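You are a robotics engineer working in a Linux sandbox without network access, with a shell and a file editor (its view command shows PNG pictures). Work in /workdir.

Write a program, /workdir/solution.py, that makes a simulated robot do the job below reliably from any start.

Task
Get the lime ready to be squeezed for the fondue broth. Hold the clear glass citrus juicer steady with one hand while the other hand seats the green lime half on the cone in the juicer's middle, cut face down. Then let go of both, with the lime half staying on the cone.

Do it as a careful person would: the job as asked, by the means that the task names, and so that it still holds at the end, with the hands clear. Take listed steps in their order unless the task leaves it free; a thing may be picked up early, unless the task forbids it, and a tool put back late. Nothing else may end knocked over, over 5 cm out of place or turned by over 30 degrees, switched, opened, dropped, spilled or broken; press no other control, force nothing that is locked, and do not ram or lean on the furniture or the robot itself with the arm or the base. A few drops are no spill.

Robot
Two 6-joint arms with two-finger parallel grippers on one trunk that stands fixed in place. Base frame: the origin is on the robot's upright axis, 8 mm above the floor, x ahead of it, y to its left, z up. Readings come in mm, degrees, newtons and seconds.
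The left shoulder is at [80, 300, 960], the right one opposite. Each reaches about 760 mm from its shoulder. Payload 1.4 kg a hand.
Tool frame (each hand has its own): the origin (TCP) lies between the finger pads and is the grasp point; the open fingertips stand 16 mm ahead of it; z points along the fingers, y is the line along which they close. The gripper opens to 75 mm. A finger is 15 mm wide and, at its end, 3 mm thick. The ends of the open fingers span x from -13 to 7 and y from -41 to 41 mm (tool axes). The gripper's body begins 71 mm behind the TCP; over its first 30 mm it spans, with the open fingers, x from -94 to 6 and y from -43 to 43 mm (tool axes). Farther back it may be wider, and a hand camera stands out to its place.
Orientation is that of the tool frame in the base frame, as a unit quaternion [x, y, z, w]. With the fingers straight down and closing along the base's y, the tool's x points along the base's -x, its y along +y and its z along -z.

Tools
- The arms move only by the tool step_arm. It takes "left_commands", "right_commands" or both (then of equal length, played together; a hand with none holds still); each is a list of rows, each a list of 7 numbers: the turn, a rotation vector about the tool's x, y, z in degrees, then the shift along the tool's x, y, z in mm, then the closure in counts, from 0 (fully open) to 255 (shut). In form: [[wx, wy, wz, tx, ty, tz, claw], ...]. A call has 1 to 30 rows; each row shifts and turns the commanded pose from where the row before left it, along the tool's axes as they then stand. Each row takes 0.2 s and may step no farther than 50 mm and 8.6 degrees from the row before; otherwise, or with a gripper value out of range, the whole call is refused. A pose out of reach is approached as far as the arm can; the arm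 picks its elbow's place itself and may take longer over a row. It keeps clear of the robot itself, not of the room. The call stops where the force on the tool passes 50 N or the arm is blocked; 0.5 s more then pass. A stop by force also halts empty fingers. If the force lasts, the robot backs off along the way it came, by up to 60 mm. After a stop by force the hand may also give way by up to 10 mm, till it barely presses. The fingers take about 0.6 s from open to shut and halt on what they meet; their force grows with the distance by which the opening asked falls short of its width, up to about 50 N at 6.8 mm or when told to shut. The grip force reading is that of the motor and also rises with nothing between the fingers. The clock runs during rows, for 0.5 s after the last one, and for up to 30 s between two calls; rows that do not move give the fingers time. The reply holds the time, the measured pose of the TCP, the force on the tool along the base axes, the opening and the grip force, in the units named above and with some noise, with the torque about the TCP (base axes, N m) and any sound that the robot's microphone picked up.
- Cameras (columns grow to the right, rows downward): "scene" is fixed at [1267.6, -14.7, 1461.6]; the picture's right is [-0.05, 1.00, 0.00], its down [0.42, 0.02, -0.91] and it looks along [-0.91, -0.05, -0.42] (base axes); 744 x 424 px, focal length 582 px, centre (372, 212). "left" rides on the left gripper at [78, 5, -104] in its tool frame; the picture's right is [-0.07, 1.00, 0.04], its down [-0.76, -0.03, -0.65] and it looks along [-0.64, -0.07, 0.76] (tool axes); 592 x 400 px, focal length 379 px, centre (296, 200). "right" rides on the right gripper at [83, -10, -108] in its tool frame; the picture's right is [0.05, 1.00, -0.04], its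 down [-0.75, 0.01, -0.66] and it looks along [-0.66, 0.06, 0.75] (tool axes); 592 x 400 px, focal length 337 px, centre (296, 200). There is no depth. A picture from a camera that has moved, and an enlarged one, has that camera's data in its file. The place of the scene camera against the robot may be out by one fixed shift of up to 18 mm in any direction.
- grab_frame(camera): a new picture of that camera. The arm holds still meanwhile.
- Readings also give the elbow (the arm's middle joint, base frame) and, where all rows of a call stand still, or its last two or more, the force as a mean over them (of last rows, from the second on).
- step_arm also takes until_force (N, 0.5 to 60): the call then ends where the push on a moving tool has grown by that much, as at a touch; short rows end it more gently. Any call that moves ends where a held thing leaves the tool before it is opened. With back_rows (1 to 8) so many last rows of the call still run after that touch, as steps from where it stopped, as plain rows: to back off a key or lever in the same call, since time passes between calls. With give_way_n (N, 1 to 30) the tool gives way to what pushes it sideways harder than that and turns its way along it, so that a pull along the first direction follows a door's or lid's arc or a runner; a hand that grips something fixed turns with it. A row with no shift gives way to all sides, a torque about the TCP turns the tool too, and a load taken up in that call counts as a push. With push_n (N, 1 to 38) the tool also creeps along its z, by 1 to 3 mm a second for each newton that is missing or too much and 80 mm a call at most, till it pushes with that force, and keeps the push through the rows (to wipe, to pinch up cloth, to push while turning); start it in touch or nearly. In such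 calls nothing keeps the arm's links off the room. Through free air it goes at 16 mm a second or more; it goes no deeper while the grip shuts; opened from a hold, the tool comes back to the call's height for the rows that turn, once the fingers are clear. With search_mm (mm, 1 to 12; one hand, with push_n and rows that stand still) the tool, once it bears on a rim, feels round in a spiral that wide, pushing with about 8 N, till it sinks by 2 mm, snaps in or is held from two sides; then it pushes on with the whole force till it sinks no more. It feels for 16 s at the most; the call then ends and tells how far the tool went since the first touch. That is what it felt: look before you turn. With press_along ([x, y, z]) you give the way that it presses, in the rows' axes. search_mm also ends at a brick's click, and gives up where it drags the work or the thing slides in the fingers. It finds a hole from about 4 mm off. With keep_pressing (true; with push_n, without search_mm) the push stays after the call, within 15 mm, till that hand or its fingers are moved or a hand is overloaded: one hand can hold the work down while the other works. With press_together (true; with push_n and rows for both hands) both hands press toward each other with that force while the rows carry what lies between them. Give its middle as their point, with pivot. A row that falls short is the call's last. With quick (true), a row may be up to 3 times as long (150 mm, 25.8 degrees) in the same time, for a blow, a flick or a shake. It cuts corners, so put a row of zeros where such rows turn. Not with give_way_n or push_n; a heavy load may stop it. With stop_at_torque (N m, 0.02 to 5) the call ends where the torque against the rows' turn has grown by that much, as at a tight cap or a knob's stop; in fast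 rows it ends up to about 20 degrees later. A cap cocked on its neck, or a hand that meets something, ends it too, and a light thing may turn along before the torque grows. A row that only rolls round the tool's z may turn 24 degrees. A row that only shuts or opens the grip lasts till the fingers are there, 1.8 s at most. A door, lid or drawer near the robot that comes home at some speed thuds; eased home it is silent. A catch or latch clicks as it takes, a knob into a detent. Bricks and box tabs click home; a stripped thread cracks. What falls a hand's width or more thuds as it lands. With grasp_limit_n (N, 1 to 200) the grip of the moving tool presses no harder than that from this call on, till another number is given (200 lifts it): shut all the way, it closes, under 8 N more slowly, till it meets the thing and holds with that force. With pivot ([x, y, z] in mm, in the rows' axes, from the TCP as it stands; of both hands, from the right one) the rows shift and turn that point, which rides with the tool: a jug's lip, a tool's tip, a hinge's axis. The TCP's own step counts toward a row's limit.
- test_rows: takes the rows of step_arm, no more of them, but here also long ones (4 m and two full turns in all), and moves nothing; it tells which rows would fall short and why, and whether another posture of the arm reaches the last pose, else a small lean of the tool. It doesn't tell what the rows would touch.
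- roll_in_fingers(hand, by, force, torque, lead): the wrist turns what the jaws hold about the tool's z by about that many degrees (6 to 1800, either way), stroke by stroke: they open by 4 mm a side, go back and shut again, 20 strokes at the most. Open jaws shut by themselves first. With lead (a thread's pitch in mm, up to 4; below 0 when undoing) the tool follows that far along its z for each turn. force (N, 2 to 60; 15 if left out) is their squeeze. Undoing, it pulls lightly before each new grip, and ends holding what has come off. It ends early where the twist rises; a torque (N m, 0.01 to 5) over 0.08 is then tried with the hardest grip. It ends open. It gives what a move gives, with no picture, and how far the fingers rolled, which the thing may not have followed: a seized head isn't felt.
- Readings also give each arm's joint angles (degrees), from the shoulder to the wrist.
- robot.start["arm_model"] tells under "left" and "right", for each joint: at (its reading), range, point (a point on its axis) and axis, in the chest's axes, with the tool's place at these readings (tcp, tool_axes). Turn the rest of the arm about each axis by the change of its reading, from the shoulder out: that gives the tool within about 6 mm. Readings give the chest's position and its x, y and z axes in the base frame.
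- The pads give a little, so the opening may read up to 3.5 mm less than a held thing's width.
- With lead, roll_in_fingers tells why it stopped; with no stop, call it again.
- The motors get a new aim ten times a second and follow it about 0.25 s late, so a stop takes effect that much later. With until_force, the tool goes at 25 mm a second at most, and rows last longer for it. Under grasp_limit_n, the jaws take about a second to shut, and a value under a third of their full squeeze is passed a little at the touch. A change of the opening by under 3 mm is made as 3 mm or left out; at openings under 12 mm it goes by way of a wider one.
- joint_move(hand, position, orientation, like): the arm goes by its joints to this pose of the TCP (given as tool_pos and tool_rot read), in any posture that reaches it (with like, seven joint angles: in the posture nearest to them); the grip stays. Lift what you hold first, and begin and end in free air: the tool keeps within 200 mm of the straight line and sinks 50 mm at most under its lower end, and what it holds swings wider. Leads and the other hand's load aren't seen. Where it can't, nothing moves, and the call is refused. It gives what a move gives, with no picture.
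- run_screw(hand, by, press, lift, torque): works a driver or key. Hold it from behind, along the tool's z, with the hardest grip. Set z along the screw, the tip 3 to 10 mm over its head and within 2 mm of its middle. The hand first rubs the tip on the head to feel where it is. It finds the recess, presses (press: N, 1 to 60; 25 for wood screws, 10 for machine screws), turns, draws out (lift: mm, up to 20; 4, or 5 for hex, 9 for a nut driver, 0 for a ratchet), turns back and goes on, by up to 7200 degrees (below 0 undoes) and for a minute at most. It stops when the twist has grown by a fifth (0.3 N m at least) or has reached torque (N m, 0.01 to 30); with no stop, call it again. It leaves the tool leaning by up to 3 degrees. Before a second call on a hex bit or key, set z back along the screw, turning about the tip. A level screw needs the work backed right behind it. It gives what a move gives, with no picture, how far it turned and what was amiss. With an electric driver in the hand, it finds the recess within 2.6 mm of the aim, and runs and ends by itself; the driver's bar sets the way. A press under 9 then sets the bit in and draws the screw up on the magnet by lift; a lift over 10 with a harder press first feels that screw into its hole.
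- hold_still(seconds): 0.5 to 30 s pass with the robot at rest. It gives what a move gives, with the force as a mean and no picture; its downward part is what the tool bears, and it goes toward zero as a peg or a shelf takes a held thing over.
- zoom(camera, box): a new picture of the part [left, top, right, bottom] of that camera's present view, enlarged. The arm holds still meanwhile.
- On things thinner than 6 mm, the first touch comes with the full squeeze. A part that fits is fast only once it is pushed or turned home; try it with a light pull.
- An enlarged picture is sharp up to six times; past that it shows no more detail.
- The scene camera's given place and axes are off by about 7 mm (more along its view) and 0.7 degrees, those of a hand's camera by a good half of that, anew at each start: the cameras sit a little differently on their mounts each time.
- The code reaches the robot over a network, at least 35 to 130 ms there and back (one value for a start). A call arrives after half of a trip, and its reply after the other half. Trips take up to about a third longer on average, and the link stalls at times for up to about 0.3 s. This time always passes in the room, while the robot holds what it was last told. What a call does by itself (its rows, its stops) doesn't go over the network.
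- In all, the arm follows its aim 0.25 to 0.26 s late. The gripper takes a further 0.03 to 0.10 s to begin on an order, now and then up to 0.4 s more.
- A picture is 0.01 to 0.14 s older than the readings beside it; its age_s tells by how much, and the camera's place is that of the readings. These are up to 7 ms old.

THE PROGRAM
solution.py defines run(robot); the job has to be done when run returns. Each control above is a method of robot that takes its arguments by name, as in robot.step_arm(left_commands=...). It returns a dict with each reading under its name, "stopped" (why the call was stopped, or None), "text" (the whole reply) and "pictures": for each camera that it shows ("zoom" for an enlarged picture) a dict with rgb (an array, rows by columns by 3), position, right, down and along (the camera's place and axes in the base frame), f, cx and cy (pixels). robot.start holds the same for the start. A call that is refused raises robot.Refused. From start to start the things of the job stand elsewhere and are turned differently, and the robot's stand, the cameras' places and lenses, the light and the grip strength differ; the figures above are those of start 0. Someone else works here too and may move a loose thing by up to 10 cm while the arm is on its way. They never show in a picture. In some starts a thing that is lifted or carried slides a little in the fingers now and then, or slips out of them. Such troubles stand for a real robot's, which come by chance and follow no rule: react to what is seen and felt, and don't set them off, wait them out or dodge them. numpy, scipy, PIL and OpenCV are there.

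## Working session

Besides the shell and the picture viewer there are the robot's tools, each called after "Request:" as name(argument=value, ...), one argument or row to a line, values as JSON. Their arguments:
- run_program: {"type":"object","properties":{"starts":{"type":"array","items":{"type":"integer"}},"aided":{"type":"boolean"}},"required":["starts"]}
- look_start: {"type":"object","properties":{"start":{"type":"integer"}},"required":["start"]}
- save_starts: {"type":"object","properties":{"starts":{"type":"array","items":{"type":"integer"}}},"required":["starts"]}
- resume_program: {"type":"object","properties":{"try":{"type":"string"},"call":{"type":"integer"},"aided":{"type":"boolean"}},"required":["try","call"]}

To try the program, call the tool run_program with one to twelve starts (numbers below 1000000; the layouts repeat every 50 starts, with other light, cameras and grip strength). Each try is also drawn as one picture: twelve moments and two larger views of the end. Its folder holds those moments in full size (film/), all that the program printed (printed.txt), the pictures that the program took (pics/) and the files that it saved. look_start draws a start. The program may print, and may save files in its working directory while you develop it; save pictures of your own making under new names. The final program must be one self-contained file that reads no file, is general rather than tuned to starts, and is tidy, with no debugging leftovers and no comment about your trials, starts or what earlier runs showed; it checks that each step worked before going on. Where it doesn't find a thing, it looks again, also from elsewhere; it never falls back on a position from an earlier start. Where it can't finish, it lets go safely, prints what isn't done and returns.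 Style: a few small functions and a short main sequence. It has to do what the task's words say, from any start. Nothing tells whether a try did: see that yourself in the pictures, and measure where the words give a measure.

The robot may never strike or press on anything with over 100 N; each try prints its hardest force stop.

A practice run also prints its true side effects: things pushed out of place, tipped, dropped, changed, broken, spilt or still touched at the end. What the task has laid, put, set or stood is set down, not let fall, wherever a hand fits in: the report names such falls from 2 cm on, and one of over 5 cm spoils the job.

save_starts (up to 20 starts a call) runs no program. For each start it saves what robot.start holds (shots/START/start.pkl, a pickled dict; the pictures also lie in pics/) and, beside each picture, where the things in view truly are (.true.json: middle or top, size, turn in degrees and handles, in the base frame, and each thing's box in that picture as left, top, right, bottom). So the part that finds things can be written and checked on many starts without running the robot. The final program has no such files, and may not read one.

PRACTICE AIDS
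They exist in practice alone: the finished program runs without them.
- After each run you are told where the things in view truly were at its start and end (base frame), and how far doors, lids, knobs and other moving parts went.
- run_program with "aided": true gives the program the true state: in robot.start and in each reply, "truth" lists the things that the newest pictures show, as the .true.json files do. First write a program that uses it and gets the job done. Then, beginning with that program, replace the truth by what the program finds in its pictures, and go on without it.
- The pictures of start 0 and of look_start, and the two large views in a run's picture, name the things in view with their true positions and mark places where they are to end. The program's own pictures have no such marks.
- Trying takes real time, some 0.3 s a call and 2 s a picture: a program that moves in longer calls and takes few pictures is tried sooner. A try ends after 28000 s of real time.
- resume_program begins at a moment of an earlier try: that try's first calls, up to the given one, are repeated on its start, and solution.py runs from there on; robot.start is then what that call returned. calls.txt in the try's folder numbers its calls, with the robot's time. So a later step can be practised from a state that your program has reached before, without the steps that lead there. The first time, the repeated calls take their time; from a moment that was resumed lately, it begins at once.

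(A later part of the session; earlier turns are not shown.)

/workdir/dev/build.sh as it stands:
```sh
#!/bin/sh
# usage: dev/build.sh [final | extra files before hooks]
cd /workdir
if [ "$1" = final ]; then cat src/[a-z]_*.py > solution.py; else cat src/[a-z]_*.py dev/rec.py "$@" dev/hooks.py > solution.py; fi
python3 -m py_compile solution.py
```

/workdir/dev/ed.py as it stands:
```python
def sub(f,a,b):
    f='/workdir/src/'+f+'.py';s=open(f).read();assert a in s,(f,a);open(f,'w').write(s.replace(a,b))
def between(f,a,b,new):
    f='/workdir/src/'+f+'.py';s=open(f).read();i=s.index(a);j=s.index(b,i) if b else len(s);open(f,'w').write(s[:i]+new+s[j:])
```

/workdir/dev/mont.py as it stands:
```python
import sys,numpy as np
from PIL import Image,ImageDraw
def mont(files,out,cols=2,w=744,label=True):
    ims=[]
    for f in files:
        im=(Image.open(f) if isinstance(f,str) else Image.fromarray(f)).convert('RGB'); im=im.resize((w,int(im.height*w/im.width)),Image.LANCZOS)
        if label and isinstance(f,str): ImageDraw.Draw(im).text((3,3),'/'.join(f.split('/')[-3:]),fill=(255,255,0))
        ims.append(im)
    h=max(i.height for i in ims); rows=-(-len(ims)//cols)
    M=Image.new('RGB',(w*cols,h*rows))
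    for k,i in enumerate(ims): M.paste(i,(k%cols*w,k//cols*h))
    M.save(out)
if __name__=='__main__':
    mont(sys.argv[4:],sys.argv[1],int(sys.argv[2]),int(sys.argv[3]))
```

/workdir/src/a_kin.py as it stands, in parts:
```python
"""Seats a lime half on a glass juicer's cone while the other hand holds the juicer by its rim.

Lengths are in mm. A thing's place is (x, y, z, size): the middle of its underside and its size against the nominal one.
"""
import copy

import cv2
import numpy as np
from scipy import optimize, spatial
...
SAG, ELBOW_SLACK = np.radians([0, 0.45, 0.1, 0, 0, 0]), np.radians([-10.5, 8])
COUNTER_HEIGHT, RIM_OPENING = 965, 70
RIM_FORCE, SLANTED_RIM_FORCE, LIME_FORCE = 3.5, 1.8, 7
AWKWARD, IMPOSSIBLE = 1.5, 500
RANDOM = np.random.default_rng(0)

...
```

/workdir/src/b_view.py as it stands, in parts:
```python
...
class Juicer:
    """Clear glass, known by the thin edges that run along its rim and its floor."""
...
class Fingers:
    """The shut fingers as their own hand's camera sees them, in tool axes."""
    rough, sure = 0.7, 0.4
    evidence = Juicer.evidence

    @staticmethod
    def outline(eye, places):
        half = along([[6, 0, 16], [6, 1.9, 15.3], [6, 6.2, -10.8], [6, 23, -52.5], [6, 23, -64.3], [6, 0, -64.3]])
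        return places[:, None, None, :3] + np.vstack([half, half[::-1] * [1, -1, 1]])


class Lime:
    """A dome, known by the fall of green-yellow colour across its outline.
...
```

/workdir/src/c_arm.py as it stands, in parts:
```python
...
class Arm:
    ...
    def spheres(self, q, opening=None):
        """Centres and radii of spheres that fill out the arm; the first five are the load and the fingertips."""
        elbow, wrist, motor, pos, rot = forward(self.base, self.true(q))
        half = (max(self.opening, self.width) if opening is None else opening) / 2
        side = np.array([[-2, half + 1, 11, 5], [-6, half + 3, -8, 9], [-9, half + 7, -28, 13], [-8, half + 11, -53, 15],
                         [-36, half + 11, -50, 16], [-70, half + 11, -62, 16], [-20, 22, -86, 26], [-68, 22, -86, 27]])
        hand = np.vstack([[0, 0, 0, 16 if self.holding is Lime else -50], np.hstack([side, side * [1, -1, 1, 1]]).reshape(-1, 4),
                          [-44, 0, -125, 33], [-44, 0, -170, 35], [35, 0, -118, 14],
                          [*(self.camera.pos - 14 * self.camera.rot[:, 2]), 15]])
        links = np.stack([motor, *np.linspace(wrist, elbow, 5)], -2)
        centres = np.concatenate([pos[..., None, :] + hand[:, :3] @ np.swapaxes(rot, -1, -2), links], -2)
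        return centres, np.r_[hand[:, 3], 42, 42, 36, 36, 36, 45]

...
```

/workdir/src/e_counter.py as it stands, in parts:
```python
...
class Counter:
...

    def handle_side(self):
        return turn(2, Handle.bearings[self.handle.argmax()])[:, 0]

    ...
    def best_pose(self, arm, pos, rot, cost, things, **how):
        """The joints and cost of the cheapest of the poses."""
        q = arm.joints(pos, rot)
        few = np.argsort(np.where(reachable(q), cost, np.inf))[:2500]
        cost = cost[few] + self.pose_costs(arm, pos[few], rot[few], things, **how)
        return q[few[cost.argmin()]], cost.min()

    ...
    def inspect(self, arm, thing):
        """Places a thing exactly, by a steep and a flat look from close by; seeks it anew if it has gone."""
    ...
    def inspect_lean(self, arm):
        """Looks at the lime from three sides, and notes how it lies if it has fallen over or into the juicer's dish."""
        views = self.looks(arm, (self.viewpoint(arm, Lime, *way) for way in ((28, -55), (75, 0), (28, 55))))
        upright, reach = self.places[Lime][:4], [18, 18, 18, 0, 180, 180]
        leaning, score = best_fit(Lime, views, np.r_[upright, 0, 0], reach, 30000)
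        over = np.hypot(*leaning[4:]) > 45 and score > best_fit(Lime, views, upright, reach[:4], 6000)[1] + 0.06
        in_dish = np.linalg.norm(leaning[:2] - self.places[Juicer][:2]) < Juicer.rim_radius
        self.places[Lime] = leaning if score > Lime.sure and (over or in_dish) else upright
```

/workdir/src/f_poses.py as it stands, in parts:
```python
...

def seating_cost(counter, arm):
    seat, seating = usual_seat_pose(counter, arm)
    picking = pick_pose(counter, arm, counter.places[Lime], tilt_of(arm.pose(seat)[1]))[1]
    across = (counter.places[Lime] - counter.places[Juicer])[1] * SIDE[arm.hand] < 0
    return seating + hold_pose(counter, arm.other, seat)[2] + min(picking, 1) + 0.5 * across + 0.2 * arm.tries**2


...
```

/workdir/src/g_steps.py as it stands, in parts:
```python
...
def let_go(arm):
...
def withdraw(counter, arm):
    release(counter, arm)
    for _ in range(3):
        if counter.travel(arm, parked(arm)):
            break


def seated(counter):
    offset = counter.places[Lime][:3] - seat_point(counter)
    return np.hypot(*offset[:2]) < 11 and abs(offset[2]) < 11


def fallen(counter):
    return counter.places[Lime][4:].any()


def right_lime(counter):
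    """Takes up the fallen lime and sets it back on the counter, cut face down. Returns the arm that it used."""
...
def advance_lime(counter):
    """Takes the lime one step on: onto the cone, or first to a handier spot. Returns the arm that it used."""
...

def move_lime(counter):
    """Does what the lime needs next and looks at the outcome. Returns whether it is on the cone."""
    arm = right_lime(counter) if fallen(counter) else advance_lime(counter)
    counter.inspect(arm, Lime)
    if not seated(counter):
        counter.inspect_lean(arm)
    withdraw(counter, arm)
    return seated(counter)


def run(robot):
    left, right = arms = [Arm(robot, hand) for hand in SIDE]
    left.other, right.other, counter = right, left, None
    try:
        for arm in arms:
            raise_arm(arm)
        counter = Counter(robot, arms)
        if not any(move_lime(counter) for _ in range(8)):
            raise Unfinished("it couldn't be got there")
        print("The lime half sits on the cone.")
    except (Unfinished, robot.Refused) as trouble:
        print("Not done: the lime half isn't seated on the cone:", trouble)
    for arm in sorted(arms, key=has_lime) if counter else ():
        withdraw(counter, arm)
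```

Request:
run_program(
  starts=[133,183,109,122,106,156,159,172],
  aided=true,
)

```text
start 133: the program ran to its end; ended at 558 s after 293 calls; force stops 0; side effects: none; picture: runs/043_start133/film.png
truly, at the start (base frame, mm): glass citrus juicer middle [754.0, 121.0, 988.0], turned 172.0 degrees; lime half middle [666.0, -166.0, 978.0], turned 108.0 degrees; juicer cone top [755.0, 132.0, 991.0], turned -49.0 degrees; cumin jar middle [596.0, 269.0, 1015.0], turned -126.0 degrees; lid middle [596.0, 269.0, 1063.0], turned -126.0 degrees; measuring jug middle [710.0, 439.0, 1045.0], turned -24.0 degrees; chilli sauce bottle middle [609.0, -12.0, 1058.0], turned -100.0 degrees; store cupboard door middle [559.0, -505.0, 541.0], turned to 0.0 degrees (shut 0.0, open 108.0); lid middle [609.0, -12.0, 1150.0], turned -100.0 degrees
truly, at the end (base frame, mm): glass citrus juicer middle [754.0, 121.0, 988.0], turned 172.0 degrees; lime half middle [679.0, -203.0, 978.0], turned 109.0 degrees; juicer cone top [755.0, 132.0, 991.0], turned -49.0 degrees; lid middle [596.0, 269.0, 1063.0], turned -126.0 degrees; cumin jar middle [596.0, 269.0, 1015.0], turned -126.0 degrees; lid middle [609.0, -12.0, 1150.0], turned -100.0 degrees; measuring jug middle [710.0, 439.0, 1045.0], turned -24.0 degrees; chilli sauce bottle middle [609.0, -12.0, 1058.0], turned -100.0 degrees; wooden spoon middle [696.0, -425.0, 969.0], turned -7.0 degrees
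truly, parts that move: store cupboard door turns from 0 (shut) to 108 (open) degrees: 0 at the start, 0 to 0 on the way, 0 at the end; spring onion leaf turns from -70 (shut) to 70 (open) degrees: 0 at the start, 0 to 0 on the way, 0 at the end; top utensil unit drawer slides from 0 (shut) to 511 (open) mm: 0 at the start, 0 to 0 on the way, 0 at the end; spring onion leaf turns from -70 (shut) to 70 (open) degrees: 0 at the start, 0 to 0 on the way, 0 at the end; spring onion leaf turns from -70 (shut) to 70 (open) degrees: -0.1 at the start, -0.1 to -0.1 on the way, -0.1 at the end; spring onion leaf turns from -70 (shut) to 70 (open) degrees: -0.1 at the start, -0.1 to -0.1 on the way, -0.1 at the end; spring onion leaf turns from -70 (shut) to 70 (open) degrees: -0.1 at the start, -0.1 to -0.1 on the way, -0.1 at the end; spring onion leaf turns from -70 (shut) to 70 (open) degrees: 0 at the start, 0 to 0 on the way, 0 at the end
Not done: the lime half isn't seated on the cone: it has fallen over, and neither hand can right it

start 183: the program ran to its end; ended at 419 s after 245 calls; force stops 0; side effects: lime half tipped; lime half was dropped, not set down; picture: runs/043_start183/film.png
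truly, at the start (base frame, mm): glass citrus juicer middle [754.0, 121.0, 988.0], turned 172.0 degrees; lime half middle [666.0, -166.0, 978.0], turned 108.0 degrees; juicer cone top [755.0, 132.0, 991.0], turned -49.0 degrees; cumin jar middle [596.0, 269.0, 1015.0], turned -126.0 degrees; lid middle [596.0, 269.0, 1063.0], turned -126.0 degrees; wooden spoon middle [696.0, -425.0, 969.0], turned -7.0 degrees; measuring jug middle [710.0, 439.0, 1045.0], turned -24.0 degrees; chilli sauce bottle middle [609.0, -12.0, 1058.0], turned -100.0 degrees; store cupboard door middle [559.0, -505.0, 541.0], turned to 0.0 degrees (shut 0.0, open 108.0); lid middle [609.0, -12.0, 1150.0], turned -100.0 degrees
truly, at the end (base frame, mm): glass citrus juicer middle [755.0, 122.0, 988.0], turned 171.0 degrees; lime half middle [781.0, 172.0, 1001.0], turned -139.0 degrees; juicer cone top [756.0, 132.0, 991.0], turned -50.0 degrees; lid middle [596.0, 269.0, 1063.0], turned -126.0 degrees; cumin jar middle [596.0, 269.0, 1015.0], turned -126.0 degrees; four zone key middle [621.0, 458.0, 966.0], slid to -0.0 (shut 0.0, open 2.0); measuring jug middle [710.0, 439.0, 1045.0], turned -24.0 degrees; lid middle [609.0, -12.0, 1150.0], turned -100.0 degrees; three zone key middle [621.0, 506.0, 966.0], slid to -0.0 (shut 0.0, open 2.0); two zone key middle [622.0, 555.0, 966.0], slid to -0.0 (shut 0.0, open 2.0); wooden spoon middle [696.0, -425.0, 969.0], turned -7.0 degrees; chilli sauce bottle middle [609.0, -12.0, 1058.0], turned -100.0 degrees
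truly, parts that move: store cupboard door turns from 0 (shut) to 108 (open) degrees: 0 at the start, 0 to 0 on the way, 0 at the end; top utensil unit drawer slides from 0 (shut) to 511 (open) mm: 0 at the start, 0 to 0 on the way, 0 at the end; spring onion leaf turns from -70 (shut) to 70 (open) degrees: 0 at the start, 0 to 0 on the way, 0 at the end; spring onion leaf turns from -70 (shut) to 70 (open) degrees: 0 at the start, 0 to 0 on the way, 0 at the end; spring onion leaf turns from -70 (shut) to 70 (open) degrees: -0.1 at the start, -0.1 to -0.1 on the way, -0.1 at the end; spring onion leaf turns from -70 (shut) to 70 (open) degrees: -0.1 at the start, -0.1 to -0.1 on the way, -0.1 at the end; four zone key slides from 0 (shut) to 2 (open) mm: -0 at the start, -0 to -0 on the way, -0 at the end; three zone key slides from 0 (shut) to 2 (open) mm: -0 at the start, -0 to -0 on the way, -0 at the end
Not done: the lime half isn't seated on the cone: the lime half can't be made out from close by

start 109: the program ran to its end; ended at 689 s after 378 calls; force stops 0; side effects: none; picture: runs/043_start109/film.png
truly, at the start (base frame, mm): glass citrus juicer middle [665.0, 102.0, 1000.0], turned -96.0 degrees; lime half middle [594.0, -95.0, 990.0], turned 113.0 degrees; juicer cone top [655.0, 104.0, 1003.0], turned 43.0 degrees; wooden spoon middle [656.0, -349.0, 981.0], turned -30.0 degrees; four zone key middle [614.0, 522.0, 978.0], slid to -0.0 (shut 0.0, open 2.0); three zone key middle [615.0, 570.0, 978.0], slid to -0.0 (shut 0.0, open 2.0); store cupboard door middle [545.0, -436.0, 555.0], turned to 0.0 degrees (shut 0.0, open 108.0); top utensil unit drawer middle [773.0, 136.0, 843.0], slid to 0.0 (shut 0.0, open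 508.0); chilli sauce bottle middle [778.0, 336.0, 1078.0], turned -157.0 degrees
truly, at the end (base frame, mm): glass citrus juicer middle [646.0, 133.0, 1000.0], turned -79.0 degrees; lime half middle [635.0, 131.0, 1019.0], turned -4.0 degrees; juicer cone top [636.0, 131.0, 1003.0], turned 60.0 degrees; four zone key middle [614.0, 522.0, 978.0], slid to -0.0 (shut 0.0, open 2.0); wooden spoon middle [656.0, -349.0, 981.0], turned -30.0 degrees; lid middle [778.0, 336.0, 1177.0], turned -157.0 degrees; three zone key middle [615.0, 570.0, 978.0], slid to -0.0 (shut 0.0, open 2.0); chilli sauce bottle middle [778.0, 336.0, 1078.0], turned -157.0 degrees
truly, parts that move: four zone key slides from 0 (shut) to 2 (open) mm: -0 at the start, -0 to -0 on the way, -0 at the end; three zone key slides from 0 (shut) to 2 (open) mm: -0 at the start, -0 to -0 on the way, -0 at the end; store cupboard door turns from 0 (shut) to 108 (open) degrees: 0 at the start, 0 to 0 on the way, 0 at the end; top utensil unit drawer slides from 0 (shut) to 508 (open) mm: 0 at the start, 0 to 0 on the way, 0 at the end; spring onion leaf turns from -70 (shut) to 70 (open) degrees: 0 at the start, 0 to 0 on the way, 0 at the end; spring onion leaf turns from -70 (shut) to 70 (open) degrees: 0 at the start, 0 to 0 on the way, 0 at the end; spring onion leaf turns from -70 (shut) to 70 (open) degrees: 0 at the start, 0 to 0 on the way, 0 at the end; second utensil unit drawer slides from 0 (shut) to 508 (open) mm: 0 at the start, 0 to 0 on the way, 0 at the end
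The lime half sits on the cone.

start 122: the program ran to its end; ended at 326 s after 191 calls; force stops 0; side effects: none; picture: runs/043_start122/film.png
truly, at the start (base frame, mm): glass citrus juicer middle [595.0, 226.0, 995.0], turned -61.0 degrees; lime half middle [679.0, 10.0, 985.0], turned 48.0 degrees; juicer cone top [586.0, 222.0, 998.0], turned 78.0 degrees; wooden spoon middle [608.0, -395.0, 976.0], turned -9.0 degrees; funnel middle [627.0, 508.0, 1038.0], turned 34.0 degrees; store cupboard door middle [469.0, -470.0, 548.0], turned to 0.0 degrees (shut 0.0, open 108.0)
truly, at the end (base frame, mm): glass citrus juicer middle [591.0, 228.0, 995.0], turned -55.0 degrees; lime half middle [582.0, 223.0, 1015.0], turned 29.0 degrees; juicer cone top [582.0, 222.0, 998.0], turned 84.0 degrees; wooden spoon middle [608.0, -395.0, 976.0], turned -9.0 degrees; funnel middle [627.0, 508.0, 1038.0], turned 34.0 degrees
truly, parts that move: store cupboard door turns from 0 (shut) to 108 (open) degrees: 0 at the start, 0 to 0 on the way, 0 at the end; spring onion leaf turns from -70 (shut) to 70 (open) degrees: 0 at the start, 0 to 0 on the way, 0 at the end; spring onion leaf turns from -70 (shut) to 70 (open) degrees: 0 at the start, 0 to 0 on the way, 0 at the end; top utensil unit drawer slides from 0 (shut) to 510 (open) mm: 0 at the start, 0 to 0 on the way, 0 at the end; spring onion leaf turns from -70 (shut) to 70 (open) degrees: -0.1 at the start, -0.1 to -0.1 on the way, -0.1 at the end; spring onion leaf turns from -70 (shut) to 70 (open) degrees: -0.1 at the start, -0.1 to -0.1 on the way, -0.1 at the end; spring onion leaf turns from -70 (shut) to 70 (open) degrees: -0.1 at the start, -0.1 to -0.1 on the way, -0.1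 at the end; spring onion leaf turns from -70 (shut) to 70 (open) degrees: 0 at the start, 0 to 0 on the way, 0 at the end
The lime half sits on the cone.

start 106: the program ran to its end; ended at 318 s after 183 calls; force stops 0; side effects: none; picture: runs/043_start106/film.png
truly, at the start (base frame, mm): glass citrus juicer middle [537.0, 282.0, 966.0], turned 8.0 degrees; lime half middle [589.0, -146.0, 957.0], turned 102.0 degrees; juicer cone top [538.0, 272.0, 969.0], turned 147.0 degrees; four zone key middle [532.0, 527.0, 945.0], slid to -0.0 (shut 0.0, open 2.0); fondue pot middle [555.0, -564.0, 994.0], turned -75.0 degrees; lid middle [498.0, -213.0, 1038.0], turned -137.0 degrees; curry jar middle [498.0, -213.0, 992.0], turned -137.0 degrees; wooden spoon middle [553.0, -330.0, 948.0], turned -11.0 degrees
truly, at the end (base frame, mm): glass citrus juicer middle [533.0, 280.0, 966.0], turned 12.0 degrees; lime half middle [534.0, 271.0, 985.0], turned 81.0 degrees; juicer cone top [535.0, 270.0, 969.0], turned 151.0 degrees; lid middle [498.0, -213.0, 1038.0], turned -137.0 degrees; curry jar middle [498.0, -213.0, 992.0], turned -137.0 degrees; wooden spoon middle [553.0, -330.0, 948.0], turned -11.0 degrees; four zone key middle [532.0, 527.0, 945.0], slid to -0.0 (shut 0.0, open 2.0); fondue pot middle [555.0, -564.0, 994.0], turned -75.0 degrees
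truly, parts that move: four zone key slides from 0 (shut) to 2 (open) mm: -0 at the start, -0 to -0 on the way, -0 at the end; top utensil unit drawer slides from 0 (shut) to 494 (open) mm: 0 at the start, 0 to 0 on the way, 0 at the end; kitchen scale tare button slides from 0 (shut) to 2 (open) mm: -0 at the start, -0 to -0 on the way, -0 at the end; second utensil unit drawer slides from 0 (shut) to 494 (open) mm: 0 at the start, 0 to 0 on the way, 0 at the end; three zone key slides from 0 (shut) to 2 (open) mm: -0 at the start, -0 to -0 on the way, -0 at the end; two zone key slides from 0 (shut) to 2 (open) mm: -0 at the start, -0 to -0 on the way, -0 at the end; one zone key slides from 0 (shut) to 2 (open) mm: -0 at the start, -0 to -0 on the way, -0 at the end; spring onion leaf turns from -70 (shut) to 70 (open) degrees: 0 at the start, 0 to 0 on the way, 0 at the end
The lime half sits on the cone.

start 156: the program ran to its end; ended at 968 s after 503 calls; force stops 0; side effects: none; picture: runs/043_start156/film.png
truly, at the start (base frame, mm): glass citrus juicer middle [537.0, 282.0, 966.0], turned 8.0 degrees; lime half middle [589.0, -146.0, 957.0], turned 102.0 degrees; juicer cone top [538.0, 272.0, 969.0], turned 147.0 degrees; fondue pot middle [555.0, -564.0, 994.0], turned -75.0 degrees; lid middle [498.0, -213.0, 1038.0], turned -137.0 degrees; curry jar middle [498.0, -213.0, 992.0], turned -137.0 degrees; wooden spoon middle [553.0, -330.0, 948.0], turned -11.0 degrees; top utensil unit drawer middle [666.0, 144.0, 814.0], slid to 0.0 (shut 0.0, open 494.0)
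truly, at the end (base frame, mm): glass citrus juicer middle [537.0, 282.0, 966.0], turned 8.0 degrees; lime half middle [540.0, -64.0, 957.0], turned -22.0 degrees; juicer cone top [538.0, 272.0, 969.0], turned 147.0 degrees; lid middle [498.0, -213.0, 1038.0], turned -137.0 degrees; curry jar middle [498.0, -213.0, 992.0], turned -137.0 degrees; wooden spoon middle [553.0, -330.0, 948.0], turned -11.0 degrees; fondue pot middle [555.0, -564.0, 994.0], turned -75.0 degrees
truly, parts that move: top utensil unit drawer slides from 0 (shut) to 494 (open) mm: 0 at the start, 0 to 0 on the way, 0 at the end; spring onion leaf turns from -70 (shut) to 70 (open) degrees: 0 at the start, 0 to 0 on the way, 0 at the end; spring onion leaf turns from -70 (shut) to 70 (open) degrees: 0 at the start, 0 to 0 on the way, 0 at the end; spring onion leaf turns from -70 (shut) to 70 (open) degrees: -0.1 at the start, -0.1 to -0.1 on the way, -0.1 at the end; spring onion leaf turns from -70 (shut) to 70 (open) degrees: -0 at the start, -0 to -0 on the way, -0 at the end; four zone key slides from 0 (shut) to 2 (open) mm: -0 at the start, -0 to -0 on the way, -0 at the end; three zone key slides from 0 (shut) to 2 (open) mm: -0 at the start, -0 to -0 on the way, -0 at the end; two zone key slides from 0 (shut) to 2 (open) mm: -0 at the start, -0 to -0 on the way, -0 at the end
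Not done: the lime half isn't seated on the cone: it couldn't be got there

start 159: the program ran to its end; ended at 243 s after 155 calls; force stops 0; side effects: none; picture: runs/043_start159/film.png
truly, at the start (base frame, mm): glass citrus juicer middle [665.0, 102.0, 1000.0], turned -96.0 degrees; lime half middle [594.0, -95.0, 990.0], turned 113.0 degrees; juicer cone top [655.0, 104.0, 1003.0], turned 43.0 degrees; wooden spoon middle [656.0, -349.0, 981.0], turned -30.0 degrees; store cupboard door middle [545.0, -436.0, 555.0], turned to 0.0 degrees (shut 0.0, open 108.0); top utensil unit drawer middle [773.0, 136.0, 843.0], slid to 0.0 (shut 0.0, open 508.0); chilli sauce bottle middle [778.0, 336.0, 1078.0], turned -157.0 degrees
truly, at the end (base frame, mm): glass citrus juicer middle [670.0, 102.0, 1000.0], turned -98.0 degrees; lime half middle [660.0, 103.0, 1019.0], turned 94.0 degrees; juicer cone top [660.0, 104.0, 1003.0], turned 41.0 degrees; wooden spoon middle [656.0, -349.0, 981.0], turned -30.0 degrees; lid middle [778.0, 336.0, 1177.0], turned -157.0 degrees; four zone key middle [614.0, 522.0, 978.0], slid to -0.0 (shut 0.0, open 2.0); chilli sauce bottle middle [778.0, 336.0, 1078.0], turned -157.0 degrees
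truly, parts that move: store cupboard door turns from 0 (shut) to 108 (open) degrees: 0 at the start, 0 to 0 on the way, 0 at the end; top utensil unit drawer slides from 0 (shut) to 508 (open) mm: 0 at the start, 0 to 0 on the way, 0 at the end; spring onion leaf turns from -70 (shut) to 70 (open) degrees: 0 at the start, 0 to 0 on the way, 0 at the end; spring onion leaf turns from -70 (shut) to 70 (open) degrees: 0 at the start, 0 to 0 on the way, 0 at the end; spring onion leaf turns from -70 (shut) to 70 (open) degrees: -0 at the start, -0 to -0 on the way, -0 at the end; spring onion leaf turns from -70 (shut) to 70 (open) degrees: -0 at the start, -0 to -0 on the way, -0 at the end; spring onion leaf turns from -70 (shut) to 70 (open) degrees: -0 at the start, -0 to -0 on the way, -0 at the end; spring onion leaf turns from -70 (shut) to 70 (open) degrees: 0 at the start, 0 to 0 on the way, 0 at the end
The lime half sits on the cone.

start 172: the program ran to its end; ended at 328 s after 196 calls; force stops 0; side effects: lime half tipped; picture: runs/043_start172/film.png
truly, at the start (base frame, mm): glass citrus juicer middle [595.0, 226.0, 995.0], turned -61.0 degrees; lime half middle [679.0, 10.0, 985.0], turned 48.0 degrees; juicer cone top [586.0, 222.0, 998.0], turned 78.0 degrees; wooden spoon middle [608.0, -395.0, 976.0], turned -9.0 degrees; funnel middle [627.0, 508.0, 1038.0], turned 34.0 degrees; store cupboard door middle [469.0, -470.0, 548.0], turned to 0.0 degrees (shut 0.0, open 108.0)
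truly, at the end (base frame, mm): glass citrus juicer middle [584.0, 229.0, 995.0], turned -52.0 degrees; lime half middle [573.0, 241.0, 1019.0], turned 23.0 degrees; juicer cone top [576.0, 222.0, 998.0], turned 87.0 degrees; wooden spoon middle [608.0, -395.0, 976.0], turned -9.0 degrees; funnel middle [627.0, 508.0, 1038.0], turned 34.0 degrees
truly, parts that move: store cupboard door turns from 0 (shut) to 108 (open) degrees: 0 at the start, 0 to 0 on the way, 0 at the end; top utensil unit drawer slides from 0 (shut) to 510 (open) mm: 0 at the start, 0 to 0 on the way, 0 at the end; spring onion leaf turns from -70 (shut) to 70 (open) degrees: 0 at the start, 0 to 0 on the way, 0 at the end; spring onion leaf turns from -70 (shut) to 70 (open) degrees: 0 at the start, 0 to 0 on the way, 0 at the end; spring onion leaf turns from -70 (shut) to 70 (open) degrees: -0.1 at the start, -0.1 to -0.1 on the way, -0.1 at the end; spring onion leaf turns from -70 (shut) to 70 (open) degrees: -0.1 at the start, -0.1 to -0.1 on the way, -0.1 at the end; spring onion leaf turns from -70 (shut) to 70 (open) degrees: -0.1 at the start, -0.1 to -0.1 on the way, -0.1 at the end; spring onion leaf turns from -70 (shut) to 70 (open) degrees: 0 at the start, 0 to 0 on the way, 0 at the end
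The lime half sits on the cone.
```

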